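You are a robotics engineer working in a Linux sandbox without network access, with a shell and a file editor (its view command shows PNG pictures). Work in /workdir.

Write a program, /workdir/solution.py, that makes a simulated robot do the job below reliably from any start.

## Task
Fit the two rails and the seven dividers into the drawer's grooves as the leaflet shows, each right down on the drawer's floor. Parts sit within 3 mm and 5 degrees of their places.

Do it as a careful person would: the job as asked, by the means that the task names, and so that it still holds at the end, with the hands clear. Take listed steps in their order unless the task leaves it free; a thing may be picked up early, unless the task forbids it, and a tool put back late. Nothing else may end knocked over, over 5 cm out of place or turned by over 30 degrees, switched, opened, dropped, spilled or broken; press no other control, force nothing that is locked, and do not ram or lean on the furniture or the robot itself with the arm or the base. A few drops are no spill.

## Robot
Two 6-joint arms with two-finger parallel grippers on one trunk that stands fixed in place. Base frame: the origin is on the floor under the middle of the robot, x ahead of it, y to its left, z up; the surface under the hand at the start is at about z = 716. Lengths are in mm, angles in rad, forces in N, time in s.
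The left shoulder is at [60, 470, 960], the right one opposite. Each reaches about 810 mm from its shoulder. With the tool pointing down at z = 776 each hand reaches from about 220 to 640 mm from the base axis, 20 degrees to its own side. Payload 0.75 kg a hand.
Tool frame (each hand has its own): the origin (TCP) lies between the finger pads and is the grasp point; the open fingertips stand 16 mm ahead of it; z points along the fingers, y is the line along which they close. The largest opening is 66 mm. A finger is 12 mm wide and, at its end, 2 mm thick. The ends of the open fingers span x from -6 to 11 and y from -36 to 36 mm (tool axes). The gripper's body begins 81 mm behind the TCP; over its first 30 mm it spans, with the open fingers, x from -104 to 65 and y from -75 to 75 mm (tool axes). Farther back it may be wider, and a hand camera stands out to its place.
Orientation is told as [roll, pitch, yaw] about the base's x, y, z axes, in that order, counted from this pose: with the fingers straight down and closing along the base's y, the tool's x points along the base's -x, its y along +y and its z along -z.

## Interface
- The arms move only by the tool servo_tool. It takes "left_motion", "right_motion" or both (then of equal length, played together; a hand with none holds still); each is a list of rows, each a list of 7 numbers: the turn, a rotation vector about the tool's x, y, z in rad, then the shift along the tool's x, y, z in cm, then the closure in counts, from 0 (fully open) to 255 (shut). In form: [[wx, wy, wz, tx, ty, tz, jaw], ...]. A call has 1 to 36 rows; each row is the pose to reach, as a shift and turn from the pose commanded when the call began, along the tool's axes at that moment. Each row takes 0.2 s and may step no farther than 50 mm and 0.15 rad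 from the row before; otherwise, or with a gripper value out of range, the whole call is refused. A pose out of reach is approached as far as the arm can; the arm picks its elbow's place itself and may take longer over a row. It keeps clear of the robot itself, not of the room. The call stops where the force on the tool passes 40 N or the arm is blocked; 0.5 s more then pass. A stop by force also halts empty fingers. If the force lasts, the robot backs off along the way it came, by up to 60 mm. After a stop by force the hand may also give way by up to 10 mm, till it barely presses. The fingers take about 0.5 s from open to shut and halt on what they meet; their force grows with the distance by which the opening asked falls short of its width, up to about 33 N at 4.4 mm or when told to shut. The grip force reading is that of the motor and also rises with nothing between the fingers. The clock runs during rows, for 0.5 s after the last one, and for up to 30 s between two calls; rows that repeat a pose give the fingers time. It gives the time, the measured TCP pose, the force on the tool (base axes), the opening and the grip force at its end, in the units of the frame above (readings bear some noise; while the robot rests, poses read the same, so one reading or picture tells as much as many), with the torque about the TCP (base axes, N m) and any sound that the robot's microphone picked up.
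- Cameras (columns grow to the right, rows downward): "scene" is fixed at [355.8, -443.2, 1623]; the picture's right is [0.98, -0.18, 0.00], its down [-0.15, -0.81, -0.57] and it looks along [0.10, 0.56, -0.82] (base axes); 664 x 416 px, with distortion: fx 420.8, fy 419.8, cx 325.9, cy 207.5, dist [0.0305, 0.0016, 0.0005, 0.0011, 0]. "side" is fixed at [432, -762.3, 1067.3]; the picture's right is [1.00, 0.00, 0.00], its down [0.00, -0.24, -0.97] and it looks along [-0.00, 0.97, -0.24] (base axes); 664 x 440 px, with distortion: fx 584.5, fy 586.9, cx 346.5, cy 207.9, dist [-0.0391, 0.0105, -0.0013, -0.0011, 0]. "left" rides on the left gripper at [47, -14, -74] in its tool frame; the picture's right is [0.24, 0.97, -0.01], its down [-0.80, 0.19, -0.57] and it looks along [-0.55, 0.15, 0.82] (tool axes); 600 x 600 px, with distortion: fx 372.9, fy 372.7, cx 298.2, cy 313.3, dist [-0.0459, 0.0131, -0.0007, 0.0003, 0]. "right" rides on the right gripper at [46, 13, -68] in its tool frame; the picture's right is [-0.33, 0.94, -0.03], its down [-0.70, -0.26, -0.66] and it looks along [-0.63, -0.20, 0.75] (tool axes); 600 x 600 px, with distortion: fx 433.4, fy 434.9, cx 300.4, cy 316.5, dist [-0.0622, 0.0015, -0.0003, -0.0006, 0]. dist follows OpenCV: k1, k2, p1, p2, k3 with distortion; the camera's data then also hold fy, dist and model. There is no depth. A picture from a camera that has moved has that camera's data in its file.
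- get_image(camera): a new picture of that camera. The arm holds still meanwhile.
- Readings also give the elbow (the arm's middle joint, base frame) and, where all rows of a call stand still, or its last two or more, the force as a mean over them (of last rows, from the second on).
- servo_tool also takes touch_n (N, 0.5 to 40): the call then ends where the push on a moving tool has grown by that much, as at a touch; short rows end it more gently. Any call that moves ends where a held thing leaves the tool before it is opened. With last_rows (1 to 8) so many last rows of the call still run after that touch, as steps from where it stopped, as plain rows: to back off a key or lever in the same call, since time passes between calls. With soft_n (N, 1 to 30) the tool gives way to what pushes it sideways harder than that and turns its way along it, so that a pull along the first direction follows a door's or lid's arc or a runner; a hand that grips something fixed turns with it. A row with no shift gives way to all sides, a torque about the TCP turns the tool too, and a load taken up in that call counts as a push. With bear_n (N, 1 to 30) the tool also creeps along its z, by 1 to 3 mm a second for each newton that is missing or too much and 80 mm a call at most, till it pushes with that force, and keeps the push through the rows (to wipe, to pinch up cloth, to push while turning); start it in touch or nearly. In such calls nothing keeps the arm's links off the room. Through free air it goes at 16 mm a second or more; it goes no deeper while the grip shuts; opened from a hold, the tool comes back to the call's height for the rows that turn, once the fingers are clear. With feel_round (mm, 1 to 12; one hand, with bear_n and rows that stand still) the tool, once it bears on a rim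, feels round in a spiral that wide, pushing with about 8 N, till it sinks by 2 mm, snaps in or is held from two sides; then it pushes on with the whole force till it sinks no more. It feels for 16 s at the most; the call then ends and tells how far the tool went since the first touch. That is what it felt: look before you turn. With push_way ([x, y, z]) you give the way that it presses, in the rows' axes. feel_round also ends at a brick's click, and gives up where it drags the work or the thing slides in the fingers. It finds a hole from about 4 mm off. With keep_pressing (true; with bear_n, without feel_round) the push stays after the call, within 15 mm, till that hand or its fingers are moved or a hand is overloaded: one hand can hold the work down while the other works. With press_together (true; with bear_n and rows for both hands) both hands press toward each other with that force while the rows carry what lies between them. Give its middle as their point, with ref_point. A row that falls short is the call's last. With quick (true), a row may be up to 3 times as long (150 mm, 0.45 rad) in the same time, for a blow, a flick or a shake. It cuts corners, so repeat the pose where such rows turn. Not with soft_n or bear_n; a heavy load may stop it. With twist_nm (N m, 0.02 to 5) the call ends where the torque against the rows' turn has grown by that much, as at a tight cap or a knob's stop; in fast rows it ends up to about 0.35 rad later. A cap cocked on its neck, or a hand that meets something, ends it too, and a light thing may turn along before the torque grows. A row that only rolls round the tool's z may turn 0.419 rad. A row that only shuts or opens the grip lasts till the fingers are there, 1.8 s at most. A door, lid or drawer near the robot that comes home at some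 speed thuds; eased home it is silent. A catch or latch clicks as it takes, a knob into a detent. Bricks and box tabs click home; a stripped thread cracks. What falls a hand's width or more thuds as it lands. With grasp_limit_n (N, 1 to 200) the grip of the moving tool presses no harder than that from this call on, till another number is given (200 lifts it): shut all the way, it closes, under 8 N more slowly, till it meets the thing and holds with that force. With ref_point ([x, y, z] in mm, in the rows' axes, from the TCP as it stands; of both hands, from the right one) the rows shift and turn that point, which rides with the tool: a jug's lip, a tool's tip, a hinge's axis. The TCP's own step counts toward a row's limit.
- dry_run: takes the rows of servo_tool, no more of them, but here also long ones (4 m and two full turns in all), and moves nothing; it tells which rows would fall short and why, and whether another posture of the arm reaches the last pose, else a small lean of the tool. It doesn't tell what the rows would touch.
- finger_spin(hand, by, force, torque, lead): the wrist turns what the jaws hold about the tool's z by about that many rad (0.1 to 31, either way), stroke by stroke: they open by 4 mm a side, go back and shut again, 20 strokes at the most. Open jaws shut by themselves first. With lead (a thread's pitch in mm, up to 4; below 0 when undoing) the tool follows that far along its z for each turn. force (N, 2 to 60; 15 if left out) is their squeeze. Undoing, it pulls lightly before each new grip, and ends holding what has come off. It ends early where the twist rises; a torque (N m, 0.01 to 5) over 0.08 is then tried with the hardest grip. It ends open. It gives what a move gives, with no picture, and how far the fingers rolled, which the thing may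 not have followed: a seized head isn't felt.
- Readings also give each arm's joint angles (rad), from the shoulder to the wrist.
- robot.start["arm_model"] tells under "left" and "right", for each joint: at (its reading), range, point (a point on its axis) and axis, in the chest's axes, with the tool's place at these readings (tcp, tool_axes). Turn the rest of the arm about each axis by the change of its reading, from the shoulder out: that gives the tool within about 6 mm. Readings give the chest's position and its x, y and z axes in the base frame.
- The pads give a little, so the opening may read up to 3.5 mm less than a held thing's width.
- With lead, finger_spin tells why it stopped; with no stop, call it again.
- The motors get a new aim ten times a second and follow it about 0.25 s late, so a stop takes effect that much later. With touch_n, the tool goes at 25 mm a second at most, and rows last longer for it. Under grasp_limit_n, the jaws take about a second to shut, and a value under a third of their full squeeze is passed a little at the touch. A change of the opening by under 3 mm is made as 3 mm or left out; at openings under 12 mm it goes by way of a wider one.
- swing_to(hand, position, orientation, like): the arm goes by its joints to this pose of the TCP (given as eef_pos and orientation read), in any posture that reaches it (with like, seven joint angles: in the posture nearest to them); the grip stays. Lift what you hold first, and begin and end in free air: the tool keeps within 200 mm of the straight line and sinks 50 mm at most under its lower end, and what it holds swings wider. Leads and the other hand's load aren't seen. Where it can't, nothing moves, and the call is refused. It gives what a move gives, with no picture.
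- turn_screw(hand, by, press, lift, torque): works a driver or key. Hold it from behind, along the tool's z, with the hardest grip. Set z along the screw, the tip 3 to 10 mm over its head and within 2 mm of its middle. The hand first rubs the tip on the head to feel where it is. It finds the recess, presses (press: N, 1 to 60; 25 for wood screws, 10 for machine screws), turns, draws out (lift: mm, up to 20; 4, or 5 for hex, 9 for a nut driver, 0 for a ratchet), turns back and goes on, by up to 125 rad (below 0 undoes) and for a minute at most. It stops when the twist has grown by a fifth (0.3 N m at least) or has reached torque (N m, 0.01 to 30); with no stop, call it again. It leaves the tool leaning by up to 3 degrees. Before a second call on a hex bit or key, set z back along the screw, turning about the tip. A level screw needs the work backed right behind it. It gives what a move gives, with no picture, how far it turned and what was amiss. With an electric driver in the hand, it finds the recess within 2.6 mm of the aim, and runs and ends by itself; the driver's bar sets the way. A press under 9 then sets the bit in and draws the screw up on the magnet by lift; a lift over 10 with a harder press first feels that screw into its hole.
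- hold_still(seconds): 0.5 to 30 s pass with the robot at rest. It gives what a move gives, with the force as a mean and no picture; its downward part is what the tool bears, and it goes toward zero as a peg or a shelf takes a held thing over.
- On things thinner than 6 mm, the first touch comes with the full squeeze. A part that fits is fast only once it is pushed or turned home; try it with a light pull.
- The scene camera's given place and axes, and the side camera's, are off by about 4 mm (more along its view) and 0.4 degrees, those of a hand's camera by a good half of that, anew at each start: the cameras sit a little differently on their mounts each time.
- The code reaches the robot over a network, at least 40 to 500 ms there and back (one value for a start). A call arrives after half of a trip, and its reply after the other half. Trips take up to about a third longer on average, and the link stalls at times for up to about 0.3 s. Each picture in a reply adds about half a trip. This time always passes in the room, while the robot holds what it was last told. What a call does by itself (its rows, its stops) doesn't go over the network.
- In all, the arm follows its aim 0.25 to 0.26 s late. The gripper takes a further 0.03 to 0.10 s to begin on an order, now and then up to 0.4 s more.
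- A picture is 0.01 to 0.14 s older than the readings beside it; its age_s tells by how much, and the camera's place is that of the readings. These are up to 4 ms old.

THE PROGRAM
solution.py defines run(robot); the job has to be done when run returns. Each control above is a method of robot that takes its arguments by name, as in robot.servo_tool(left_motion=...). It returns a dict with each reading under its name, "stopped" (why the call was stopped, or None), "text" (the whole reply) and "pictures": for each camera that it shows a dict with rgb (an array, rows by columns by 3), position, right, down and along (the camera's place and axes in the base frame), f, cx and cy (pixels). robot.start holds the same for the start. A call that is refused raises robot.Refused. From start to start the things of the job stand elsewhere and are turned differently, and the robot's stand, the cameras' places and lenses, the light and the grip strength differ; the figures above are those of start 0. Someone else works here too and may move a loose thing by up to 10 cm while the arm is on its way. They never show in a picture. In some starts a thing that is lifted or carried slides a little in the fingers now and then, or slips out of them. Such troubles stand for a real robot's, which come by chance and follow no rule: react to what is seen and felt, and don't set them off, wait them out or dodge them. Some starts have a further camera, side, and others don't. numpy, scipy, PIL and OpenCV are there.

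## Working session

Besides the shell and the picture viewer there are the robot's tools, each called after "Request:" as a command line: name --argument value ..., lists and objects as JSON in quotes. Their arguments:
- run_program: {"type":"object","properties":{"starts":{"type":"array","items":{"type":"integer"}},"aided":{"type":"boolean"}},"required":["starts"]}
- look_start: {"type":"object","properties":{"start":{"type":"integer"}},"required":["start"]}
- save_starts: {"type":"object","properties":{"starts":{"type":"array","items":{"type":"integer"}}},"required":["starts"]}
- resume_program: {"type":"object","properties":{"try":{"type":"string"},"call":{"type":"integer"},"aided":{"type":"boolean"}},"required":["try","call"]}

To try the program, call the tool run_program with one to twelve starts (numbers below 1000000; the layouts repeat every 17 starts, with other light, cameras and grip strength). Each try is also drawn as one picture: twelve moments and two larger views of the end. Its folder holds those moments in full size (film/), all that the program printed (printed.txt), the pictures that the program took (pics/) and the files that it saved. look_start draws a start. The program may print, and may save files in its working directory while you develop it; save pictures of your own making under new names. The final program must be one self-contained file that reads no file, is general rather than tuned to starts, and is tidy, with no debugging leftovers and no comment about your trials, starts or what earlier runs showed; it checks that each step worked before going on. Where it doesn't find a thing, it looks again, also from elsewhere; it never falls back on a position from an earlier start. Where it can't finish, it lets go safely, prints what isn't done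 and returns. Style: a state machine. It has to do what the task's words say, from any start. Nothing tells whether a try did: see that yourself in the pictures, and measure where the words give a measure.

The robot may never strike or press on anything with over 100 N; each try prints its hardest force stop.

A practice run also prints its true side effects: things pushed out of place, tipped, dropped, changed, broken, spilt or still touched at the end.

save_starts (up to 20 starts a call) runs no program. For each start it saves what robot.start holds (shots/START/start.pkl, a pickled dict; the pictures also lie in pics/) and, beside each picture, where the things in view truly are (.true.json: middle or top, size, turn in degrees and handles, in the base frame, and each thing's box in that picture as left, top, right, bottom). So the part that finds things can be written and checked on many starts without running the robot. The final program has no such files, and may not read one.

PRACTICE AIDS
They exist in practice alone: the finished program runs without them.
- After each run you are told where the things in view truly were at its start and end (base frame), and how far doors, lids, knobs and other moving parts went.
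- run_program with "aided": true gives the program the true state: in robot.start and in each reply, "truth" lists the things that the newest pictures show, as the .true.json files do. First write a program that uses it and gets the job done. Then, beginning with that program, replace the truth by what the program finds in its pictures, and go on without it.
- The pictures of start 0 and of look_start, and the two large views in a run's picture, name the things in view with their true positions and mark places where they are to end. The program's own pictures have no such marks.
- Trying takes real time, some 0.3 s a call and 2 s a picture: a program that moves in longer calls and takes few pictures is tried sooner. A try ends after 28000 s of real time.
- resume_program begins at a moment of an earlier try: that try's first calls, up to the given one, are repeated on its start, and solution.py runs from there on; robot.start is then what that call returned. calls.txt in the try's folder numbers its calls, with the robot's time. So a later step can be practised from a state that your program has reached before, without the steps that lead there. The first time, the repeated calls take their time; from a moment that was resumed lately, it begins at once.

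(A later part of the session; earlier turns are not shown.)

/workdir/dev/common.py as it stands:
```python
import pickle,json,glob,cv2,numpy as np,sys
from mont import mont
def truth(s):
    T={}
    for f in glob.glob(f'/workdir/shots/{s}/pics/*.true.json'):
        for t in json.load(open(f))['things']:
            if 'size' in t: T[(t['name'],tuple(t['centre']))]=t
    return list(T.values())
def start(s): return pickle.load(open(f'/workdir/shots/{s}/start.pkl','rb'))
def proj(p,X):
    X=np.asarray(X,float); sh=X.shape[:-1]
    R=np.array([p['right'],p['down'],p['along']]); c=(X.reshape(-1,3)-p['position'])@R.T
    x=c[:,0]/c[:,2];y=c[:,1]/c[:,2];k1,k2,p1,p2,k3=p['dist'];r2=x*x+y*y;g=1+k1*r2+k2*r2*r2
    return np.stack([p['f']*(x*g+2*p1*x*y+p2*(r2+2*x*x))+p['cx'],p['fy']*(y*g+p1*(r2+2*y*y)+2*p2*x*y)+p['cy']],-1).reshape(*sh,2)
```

View /workdir/view/a.png

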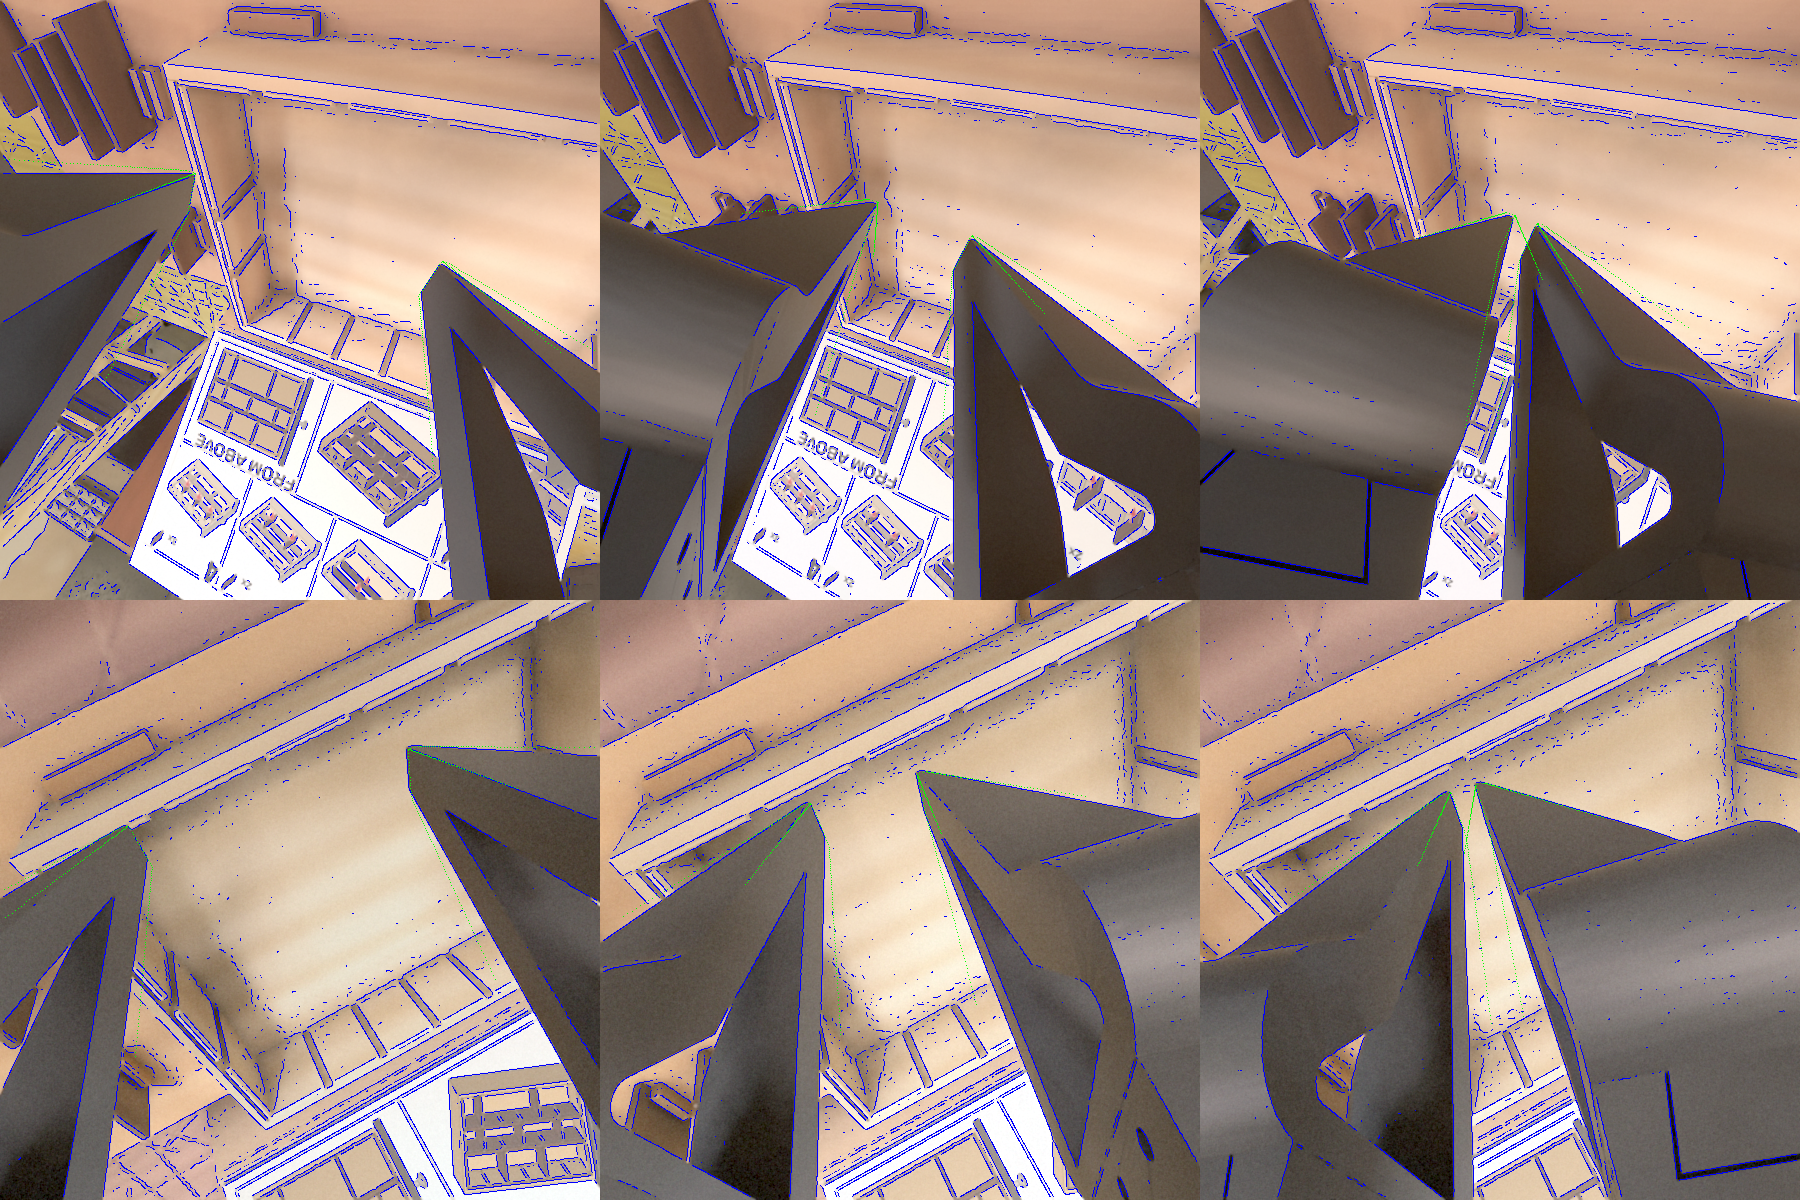

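```bash
cd /workdir && ls && ls dev runs && wc -l dev/*.py
```

```text
dev
pics
runs
shots
solution.py
start0
view
dev:
D.pkl
D2.pkl
D3.pkl
S3.pkl
cal.pkl
cal1.py
cal2.py
cal3.py
cal4.py
common.py
fing.py
fit1.py
fit2.py
fit3.py
geo.py
kin0.py
kit0.py
leaf.py
mont.py
t1.py
t2.py
vis0.py

runs:
002_start0
003_start0
004_start9
005_start14
005_start2
005_start5
005_start9
    7 dev/cal1.py
   30 dev/cal2.py
   23 dev/cal3.py
   23 dev/cal4.py
   14 dev/common.py
   17 dev/fing.py
   21 dev/fit1.py
   46 dev/fit2.py
   10 dev/fit3.py
   63 dev/geo.py
   21 dev/kin0.py
   32 dev/kit0.py
   18 dev/leaf.py
    7 dev/mont.py
   42 dev/t1.py
    9 dev/t2.py
  100 dev/vis0.py
  483 total
```

```bash
cd /workdir && cat dev/vis0.py dev/geo.py
```

```text
import numpy as np, cv2
from scipy.spatial import cKDTree
from scipy.spatial.transform import Rotation as Rot
from scipy.ndimage import map_coordinates
def pose(R=None,p=(0,0,0)):
    T=np.eye(4); T[:3,3]=p
    if R is not None: T[:3,:3]=R
    return T
def inv(T): return pose(T[:3,:3].T,-T[:3,:3].T@T[:3,3])
def app(T,X): return X@T[:3,:3].T+T[:3,3]
def expm(v): return pose(cv2.Rodrigues(np.array(v[3:],float))[0],v[:3])
def logm(T): return np.r_[T[:3,3],Rot.from_matrix(T[:3,:3]).as_rotvec()]
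class Pic:
    def __init__(s,p):
        s.rgb=p['rgb']; s.h,s.w=s.rgb.shape[:2]; s.f=np.array([p['f'],p['fy']]); s.c=np.array([p['cx'],p['cy']]); s.k=np.array(p['dist'])
        U,_,V=np.linalg.svd(np.array([p['right'],p['down'],p['along']]).T); s.T=pose(U@V,p['position'])
        g=cv2.GaussianBlur(s.rgb.astype(np.float32),(0,0),0.9)
        gx=cv2.Scharr(g,-1,1,0)/32; gy=cv2.Scharr(g,-1,0,1)/32
        a,b,c=(gx*gx).sum(2),(gy*gy).sum(2),(gx*gy).sum(2)
        A,B,C=[cv2.GaussianBlur(v,(0,0),1.3) for v in(a,b,c)]
        th=0.5*np.arctan2(2*C,A-B); nx,ny=np.cos(th),np.sin(th)
        mag=np.sqrt(np.maximum(a*nx*nx+b*ny*ny+2*c*nx*ny,0))
        X,Y=np.meshgrid(np.arange(s.w,dtype=np.float32),np.arange(s.h,dtype=np.float32))
        m1=cv2.remap(mag,X+nx,Y+ny,cv2.INTER_LINEAR); m0=cv2.remap(mag,X-nx,Y-ny,cv2.INTER_LINEAR)
        w1=cv2.remap(mag,X+3*nx,Y+3*ny,cv2.INTER_LINEAR); w0=cv2.remap(mag,X-3*nx,Y-3*ny,cv2.INTER_LINEAR)
        sharp=mag-np.minimum(w0,w1)
        s.noise=np.median(mag); coh=np.hypot(A-B,2*C)/(A+B+1e-9)
        ok=(mag>m1)&(mag>=m0)&(sharp>max(2.2*s.noise,1.2))&(coh>0.7)&(sharp>0.35*mag)
        ok[:3]=ok[-3:]=False; ok[:,:3]=ok[:,-3:]=False
        s.n=np.stack([nx[ok],ny[ok]],1).astype(float)
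        off=0.5*(m0[ok]-m1[ok])/(m0[ok]-2*mag[ok]+m1[ok])
        s.e=np.stack([X[ok],Y[ok]],1)+s.n*off[:,None]; s.m=sharp[ok]
        s.wt=s.m/(s.m+max(4*s.noise,3.))
        s.maps={}
    def proj(s,C):
        z=np.maximum(C[...,2],1e-3); x=C[...,0]/z;y=C[...,1]/z;k1,k2,p1,p2,k3=s.k;r2=np.minimum(x*x+y*y,2.5);g=1+k1*r2+k2*r2*r2
        return np.stack([x*g+2*p1*x*y+p2*(r2+2*x*x),y*g+p1*(r2+2*y*y)+2*p2*x*y],-1)*s.f+s.c
    def field(s,sig):
        if sig not in s.maps:
            th=np.arctan2(s.n[:,1],s.n[:,0]); M=np.zeros((12,s.h,s.w),np.float32); ij=np.rint(s.e).astype(int)
            for b in range(12):
                sel=np.abs(np.sin(th-b*np.pi/12))<0.25
                for lv in(0.,0.65):
                    im=np.ones((s.h,s.w),np.uint8); k=sel&(s.wt>lv); im[ij[k,1],ij[k,0]]=0
                    M[b]+=0.5*np.exp(-0.5*(np.minimum(cv2.distanceTransform(im,cv2.DIST_L2,3),100)/sig)**2)
            s.maps[sig]=M
        return s.maps[sig]
    def support(s,P,D,sig):
        uv=s.proj(P); t=s.proj(P+D)-uv; b=np.rint(np.arctan2(t[...,0],-t[...,1])/np.pi*12).astype(int)%12
        ij=np.rint(np.clip(uv,-1,5000)).astype(int); ok=(ij[...,0]>=0)&(ij[...,0]<s.w)&(ij[...,1]>=0)&(ij[...,1]<s.h)&(P[...,2]>5)
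        return s.field(sig)[b,ij[...,1]*ok,ij[...,0]*ok]*ok,ok
class Shape:
    def __init__(s): s.E=[];s.B=[];s.tag=[]
    def line(s,a,b,tag=''): s.E.append([a,b]); s.tag.append(tag)
    def ring(s,x0,x1,y0,y1,z,tag=''):
        c=[(x0,y0,z),(x1,y0,z),(x1,y1,z),(x0,y1,z)]
        for i in range(4): s.line(c[i],c[i-1],tag)
    def box(s,x0,x1,y0,y1,z0,z1,solid=True,tag=''):
        s.ring(x0,x1,y0,y1,z0,tag+'bot'); s.ring(x0,x1,y0,y1,z1,tag+'top')
        for x in(x0,x1):
            for y in(y0,y1): s.line((x,y,z0),(x,y,z1),tag+'vert')
        if solid: s.solid((x0,y0,z0),(x1,y1,z1))
    def solid(s,a,b): s.B.append([np.minimum(a,b),np.maximum(a,b)])
    def pad(s,axis,back,face,a,b,z0,z1,cw,ch,tag='',backline=True):
        P=(lambda d,t,z:(d,t,z)) if axis==0 else (lambda d,t,z:(t,d,z))
        top=face+np.sign(back-face)*cw; zc=z1-ch
        s.line(P(face,a,z0),P(face,b,z0),tag+'foot'); s.line(P(face,a,zc),P(face,b,zc),tag+'sh'); s.line(P(top,a+cw,z1),P(top,b-cw,z1),tag+'top')
        if backline: s.line(P(back,a,zc),P(back,b,zc),tag+'back'); k=back-np.sign(back-face)*cw; s.line(P(k,a+cw,z1),P(k,b-cw,z1),tag+'back2')
        for t,u in((a,a+cw),(b,b-cw)):
            s.line(P(face,t,z0),P(face,t,zc),tag+'lip'); s.line(P(back,t,z0),P(back,t,zc),tag+'root'); s.line(P(face,t,zc),P(top,u,z1),tag+'c')
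            s.line(P(face,t,zc),P(back,t,zc),tag+'c'); s.line(P(top,u,z1),P(back,u,z1),tag+'c')
        s.solid(P(back,a,z0),P(face,b,zc)); s.solid(P(back,a+cw,zc-1),P(top,b-cw,z1))
    def done(s): s.E=np.array(s.E,float); s.B=np.array(s.B,float); s.tag=np.array(s.tag); return s
def blocked(o,P,B,shrink=0.03):
    d=(P-o).astype(np.float32); d[np.abs(d)<1e-6]=1e-6; r=1/d
    lo=(B[:,0]+shrink-o).astype(np.float32); hi=(B[:,1]-shrink-o).astype(np.float32)
    t0=np.zeros((len(P),len(B)),np.float32); t1=t0+1
    for k in range(3):
        a=r[:,k,None]*lo[:,k]; b=r[:,k,None]*hi[:,k]
        t0=np.maximum(t0,np.minimum(a,b)); t1=np.minimum(t1,np.maximum(a,b))
    return (t0<t1).any(1)
def samples(pic,bodies,k,mask=None,step=1.5):
    sh,T=bodies[k]; L=np.linalg.norm(sh.E[:,1]-sh.E[:,0],axis=1); n=np.maximum((L/step).astype(int),1)
    idx=np.repeat(np.arange(len(L)),n); t=(np.arange(n.sum())-np.repeat(np.cumsum(n)-n,n)+0.5)/n[idx]
    C=app(T,sh.E[idx,0]+(sh.E[idx,1]-sh.E[idx,0])*t[:,None]); uv=pic.proj(C)
    ok=(C[:,2]>10)&(uv>=2).all(1)&(uv[:,0]<pic.w-3)&(uv[:,1]<pic.h-3)
    if mask is not None: ok[ok]=~mask[uv[ok,1].astype(int),uv[ok,0].astype(int)]
    for s2,T2 in bodies:
        I=inv(T2); ok[ok]=~blocked(I[:3,3],app(I,C[ok]),s2.B)
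    return idx[ok],t[ok]
def pts(sh,idx,t):
    d=sh.E[idx,1]-sh.E[idx,0]; return sh.E[idx,0]+d*t[:,None],d/np.linalg.norm(d,axis=1)[:,None]
def match(pic,C,D,rad):
    uv=pic.proj(C); t=pic.proj(C+D*0.2)-uv; t/=np.linalg.norm(t,axis=1)[:,None]+1e-12; n=np.stack([-t[:,1],t[:,0]],1)
    R=rad+2.5; key=lambda u,n:np.c_[u,(n[:,0]**2-n[:,1]**2)*R*1.5,2*n[:,0]*n[:,1]*R*1.5]
    d,j=cKDTree(key(uv,n)).query(key(pic.e,pic.n),k=4,distance_upper_bound=R*1.1)
    i=np.nonzero(np.isfinite(d[:,0]))[0]; j=j[i]; j=np.where(j<len(uv),j,j[:,:1])
    r=((pic.e[i,None]-uv[j])*n[j]).sum(2); b=np.abs(r).argmin(1); j=j[np.arange(len(i)),b]; r=r[np.arange(len(i)),b]
    ok=(np.abs(r)<rad)&(np.abs((pic.n[i]*n[j]).sum(1))>0.965)
    return i[ok],j[ok],n[j[ok]],r[ok]
from common import *
from vis0 import *
from kin0 import rz
from kit0 import rpy2R
G=dict(hw=123.7,hl=148.2,wt=8.7,H=72.,fl=7.,pd=3.,ph=60.,gw=7.2,rw=13.,pitch=48.,r1=-24.,r2=41.,cw=1.3,ch=3.,ft=15.,fw=144.5,fh=96.,bl=433.,bw=163.5,bt=14.,by=0.,RL=147.5,RT=5.8,RC=2.9,RH=48.,rgw=7.2,rcw=1.3,rch=3.,epd=3.,eph=60.,fz=0.,ec=2.,ewt=7.7)
def drawer(g):
    globals().update(g); s=Shape()
    s.box(-hw-wt,hw+wt,-hl-ewt,hl+ewt,0,H,False,'out'); s.ring(-hw,hw,-hl-ec,hl+ec,H,'in'); s.ring(-hw,hw,-hl,hl,fl,'in'); s.solid((-hw-wt,-hl-ewt,0),(hw+wt,hl+ewt,fl))
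    s.box(-fw,fw,hl+ewt,hl+ewt+ft,fz,fh,tag='front'); s.box(-bw,bw,by-bl,by+bl,-bt,0,tag='board')
    for sg in(-1,1):
        s.solid((sg*hw,-hl-ewt,0),(sg*(hw+wt),hl+ewt,H)); s.solid((-hw-wt,sg*hl,0),(hw+wt,sg*(hl+ewt),H-ec)); s.solid((-hw-wt,sg*(hl+ec),0),(hw+wt,sg*(hl+ewt),H))
        e=[-hl]+[k*pitch+d*gw/2 for k in range(-2,3) for d in(-1,1)]+[hl]
        for a,b in zip(e[::2],e[1::2]): s.pad(0,sg*hw,sg*(hw-pd),a,b,fl,H,cw,ch,'side',False)
        e=[-hw,r1-rw/2,r1+rw/2,r2-rw/2,r2+rw/2,hw]
        for a,b in zip(e[::2],e[1::2]): s.pad(1,sg*hl,sg*(hl-epd),a,b,fl,H,cw,ch,'end',False); s.line((a+cw,sg*hl,H),(b-cw,sg*hl,H),'endback')
    return s.done()
def rail(g):
    globals().update(g); s=Shape(); s.solid((-RL,-RC,0),(RL,RC,RH))
    for sg in(-1,1):
        e=[-RL]+[k*pitch+d*rgw/2 for k in range(-2,3) for d in(-1,1)]+[RL]
        for a,b in zip(e[::2],e[1::2]): s.pad(1,sg*RC,sg*RT,a,b,0,RH,rcw,rch,'r',False)
        for k in range(-2,3): s.line((k*pitch-rgw/2-rcw,sg*RC,RH),(k*pitch+rgw/2+rcw,sg*RC,RH),'rcore')
        s.line((sg*RL,-RC,RH),(sg*RL,RC,RH),'rend'); s.line((sg*RL,-RT,0),(sg*RL,RT,0),'rend')
    return s.done()
def scaled(sh,k): sh.E=sh.E*k; sh.B=sh.B*k; return sh
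def dark(pic): return cv2.erode((cv2.GaussianBlur(pic.rgb,(0,0),1.5).max(2)<55).astype(np.uint8),np.ones((7,7)))>0
def coarse(pic,sh,T,piv,mask):
    rng=np.random.default_rng(0)
    for sig,sp in((12,1.),(12,.5),(6,.3),(6,.15),(3,.08)):
        idx,t=samples(pic,[(sh,T)],0,mask,5); X,D=pts(sh,idx,t); keep=np.linalg.norm(sh.E[idx,1]-sh.E[idx,0],axis=1)>15
        C=app(T,X[keep]); D=D[keep]@T[:3,:3].T
        if len(C)<10: return T
        k=rng.permutation(len(C))[:400]; C=C[k];D=D[k]
        w=rng.normal(size=(1500,3))*0.03*sp; tr=rng.normal(size=(1500,3))*12*sp; w[0]=0;tr[0]=0; R=Rot.from_rotvec(w).as_matrix(); c=C.mean(0)
        sc,ok=pic.support((C-c)@R.transpose(0,2,1)+c+tr[:,None],D@R.transpose(0,2,1),sig); b=sc.mean(1).argmax()
        T=pose(R[b],c+tr[b]-R[b]@c)@T
    return T
def jac(pic,C,n):
    g=np.stack([((pic.proj(C+e*0.01)-pic.proj(C))*n).sum(1)*100 for e in np.eye(3)],1)
    return np.c_[g,np.cross(C,g)]
def refine(pic,sh,T,mask,rads=(8,6,4,3,2,2,1.5,1.5),others=()):
    for rad in rads:
        idx,t=samples(pic,[(sh,T),*others],0,mask); X,D=pts(sh,idx,t)
        if len(X)<10: return T,0,0
        for it in range(2):
            C=app(T,X); i,j,n,r=match(pic,C,D@T[:3,:3].T,rad); J=jac(pic,C[j],n); w=pic.wt[i]*(1-(r/rad)**2)**2
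            T=expm(np.linalg.solve(J.T@(J*w[:,None])+np.diag([1]*3+[1e4]*3)*rad,J.T@(w*r)))@T
    return T,w.sum(),np.sqrt((w*r*r).sum()/(w.sum()+1e-9))
def draw(pic,bodies,mask=None,z=2):
    im=cv2.resize(pic.rgb[:,:,::-1].copy(),None,fx=z,fy=z,interpolation=cv2.INTER_CUBIC)
    e=np.rint((pic.e+.5)*z-.5).astype(int); im[e[:,1],e[:,0]]=(255,0,0)
    for k,(sh,T) in enumerate(bodies):
        X,_=pts(sh,*samples(pic,bodies,k,mask,0.7)); e=np.rint((pic.proj(app(T,X))+.5)*z-.5).astype(int); im[e[:,1],e[:,0]]=(0,255,0)
    return im
def boardpose(s):
    b=[t for t in truth(s) if 'board' in t['name']][0]; d=[t for t in truth(s) if 'cutlery' in t['name']][0]
    return pose(rz(np.radians(b['yaw']+90)),[*b['centre'][:2],d['foot_top_z'][0]]),b['size'][0]/866
if __name__=='__main__':
    L=pickle.load(open('runs/002_start0/log.pkl','rb')); W,sc=boardpose(0); sh=drawer(G); ims=[]
    for k in(0,3):
        pic=Pic(L[k][2]['pictures'][L[k][1]]); m=dark(pic); T=coarse(pic,sh,inv(pic.T)@W,None,m); T,a,b=refine(pic,sh,T,m); print(k,len(pic.e),pic.noise,a,b,logm(inv(pic.T)@W@inv(T)).round(3))
        ims.append(draw(pic,[(sh,T)],m,1.6))
    mont(ims,2,'view/a.png')
```

```bash
cd /workdir && cat dev/kit0.py dev/kin0.py dev/common.py dev/mont.py dev/fing.py
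```

```text
import numpy as np, pickle, time, os
from scipy.spatial.transform import Rotation as Rot
R0=np.diag([-1.,1.,-1.])
def rpy2R(o): return Rot.from_euler('xyz',o).as_matrix()@R0
def R2rpy(R): return Rot.from_matrix(R@R0).as_euler('xyz')
class Bot:
    def __init__(s,robot):
        s.r=robot; s.last=robot.start; s.log=[]
        s.cmd={h:(np.array(s.last[h+'_eef_pos'],float),rpy2R(s.last[h+'_orientation'])) for h in('left','right')}
        s.jaw={'left':0,'right':0}
    def meas(s,h): return np.array(s.last[h+'_eef_pos'],float),rpy2R(s.last[h+'_orientation'])
    def move(s,h,p,o=None,jaw=None,step=30,hold=0,**kw):
        p0,Rc=s.cmd[h]; R=Rc if o is None else rpy2R(o)
        if jaw is not None: s.jaw[h]=jaw
        d=Rc.T@(np.array(p,float)-p0); w=Rot.from_matrix(Rc.T@R).as_rotvec()
        n=int(max(1,np.ceil(np.linalg.norm(d)/step),np.ceil(np.linalg.norm(w)/0.1)))
        rows=[[*(w*k/n),*(d*k/n/10),s.jaw[h]] for k in range(1,n+1)]
        rows+= [rows[-1]]*hold
        rows=[[float(x) for x in r] for r in rows]
        t=time.time()
        s.last=s.r.servo_tool(**{h+'_motion':rows},**kw)
        s.cmd[h]=(np.array(p,float),R)
        m,Rm=s.meas(h)
        print(h,'cmd',np.round(p,1),np.round(R2rpy(R),3),'err',np.round(m-p,1),np.round(Rot.from_matrix(Rm@R.T).as_rotvec(),3),'F',s.last[h+'_ft_force'],'w',s.last[h+'_grip_width'],'stop',s.last['stopped'],'t',s.last['time'],'pics',list(s.last.get('pictures',{})),round(time.time()-t,1))
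        return s.last
    def snap(s,cam,tag=''):
        t=time.time()
        r=s.r.get_image(camera=cam)
        s.log.append((tag,cam,r,dict(s.last,pictures=None)))
        print('snap',len(s.log)-1,tag,cam,round(time.time()-t,1))
        return r
    def save(s): pickle.dump(s.log,open('log.pkl','wb'))
import numpy as np
from scipy.spatial.transform import Rotation as Rot
def rx(a): c,s=np.cos(a),np.sin(a); return np.array([[1,0,0],[0,c,-s],[0,s,c]])
def ry(a): c,s=np.cos(a),np.sin(a); return np.array([[c,0,s],[0,1,0],[-s,0,c]])
def rz(a): c,s=np.cos(a),np.sin(a); return np.array([[c,-s,0],[s,c,0],[0,0,1]])
class Kin:
    # joints: yaw, upper arm pitch (down +), elbow bend, forearm roll, wrist bend, wrist roll
    def __init__(s,m,chest):
        P=np.array(m['point']); s.S=P[1]+np.array([0,0,960.])
        s.L1=np.linalg.norm(P[3]-P[1]); s.L2=np.linalg.norm(P[5]-P[3]); s.L3=np.linalg.norm(np.array(m['tcp'])-P[5])
    def fk(s,q):
        A=rz(q[0])@ry(q[1]); B=A@ry(q[2]); C=B@rx(q[3])@ry(q[4])@rx(q[5])
        return s.S+A[:,0]*s.L1+B[:,0]*s.L2+C[:,0]*s.L3, C@ry(np.pi/2)
    def ik(s,p,R,lim=603):
        w=np.array(p)-s.L3*R[:,2]-s.S; d=np.linalg.norm(w)
        if d>lim: return None
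        q0=np.arctan2(w[1],w[0]); q2=np.arccos((d*d-s.L1**2-s.L2**2)/(2*s.L1*s.L2))
        q1=-np.arctan2(w[2],np.hypot(w[0],w[1]))-np.arctan2(s.L2*np.sin(q2),s.L1+s.L2*np.cos(q2))
        M=(rz(q0)@ry(q1+q2)).T@R@ry(-np.pi/2)
        q4=np.arccos(np.clip(M[0,0],-1,1)); q3=np.arctan2(M[1,0],-M[2,0]); q5=np.arctan2(M[0,1],M[0,2])
        return np.array([q0,q1,q2,q3,q4,q5])
import pickle,json,glob,cv2,numpy as np,sys
from mont import mont
def truth(s):
    T={}
    for f in glob.glob(f'/workdir/shots/{s}/pics/*.true.json'):
        for t in json.load(open(f))['things']:
            if 'size' in t: T[(t['name'],tuple(t['centre']))]=t
    return list(T.values())
def start(s): return pickle.load(open(f'/workdir/shots/{s}/start.pkl','rb'))
def proj(p,X):
    X=np.asarray(X,float); sh=X.shape[:-1]
    R=np.array([p['right'],p['down'],p['along']]); c=(X.reshape(-1,3)-p['position'])@R.T
    x=c[:,0]/c[:,2];y=c[:,1]/c[:,2];k1,k2,p1,p2,k3=p['dist'];r2=x*x+y*y;g=1+k1*r2+k2*r2*r2
    return np.stack([p['f']*(x*g+2*p1*x*y+p2*(r2+2*x*x))+p['cx'],p['fy']*(y*g+p1*(r2+2*y*y)+2*p2*x*y)+p['cy']],-1).reshape(*sh,2)
import sys,cv2,numpy as np
def mont(ims,cols,out,scale=1):
    ims=[cv2.resize(i,None,fx=scale,fy=scale,interpolation=cv2.INTER_AREA if scale<1 else cv2.INTER_CUBIC) for i in ims]
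    H=max(i.shape[0] for i in ims);W=max(i.shape[1] for i in ims)
    ims=[cv2.copyMakeBorder(i,0,H-i.shape[0],0,W-i.shape[1],0) for i in ims]
    while len(ims)%cols: ims.append(np.zeros_like(ims[0]))
    cv2.imwrite(out,np.vstack([np.hstack(ims[r:r+cols]) for r in range(0,len(ims),cols)]))
from fit2 import *
cal=pickle.load(open('dev/cal.pkl','rb'))
F=dict(zt=16.,xa=-3.5,xb=8.5,y0=0.,t0=2.,zs=-30.,xc=-15.,xd=21.,yi=0.,yo=17.,yj=0.)
def fingers(f,w):
    s=Shape(); globals().update(f)
    for g in(-1,1):
        P=lambda x,y,z:(x,g*(w/2+y),z)
        s.line(P(xb,y0,zt),P(xb,t0,zt)); s.line(P(xb,t0,zt),P(xd,yo,zs)); s.line(P(xb,y0,zt),P(xd,yi,zs))
        s.line(P(xa,y0,zt),P(xb,y0,zt)); s.line(P(xa,y0,zt),P(xc,yj,zs))
    s.solid((0,0,-200),(1,1,-199)); return s.done()
if __name__=='__main__':
    ims=[]
    for s,h in((14,'left'),(2,'right')):
        L=[l for l in pickle.load(open(f'runs/005_start{s}/log.pkl','rb')) if l[1]==h and l[0]=='jaw']
        for l in(L[7],L[2],L[5]):
            pic=Pic(l[2]['pictures'][h]); pic.rgb=(255*(pic.rgb/255)**.6).astype(np.uint8); ims.append(draw(pic,[(fingers(F,l[3][h+'_grip_width']),inv(cal[s,h]['X']))],None,1))
    mont(ims,3,'view/a.png')
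```

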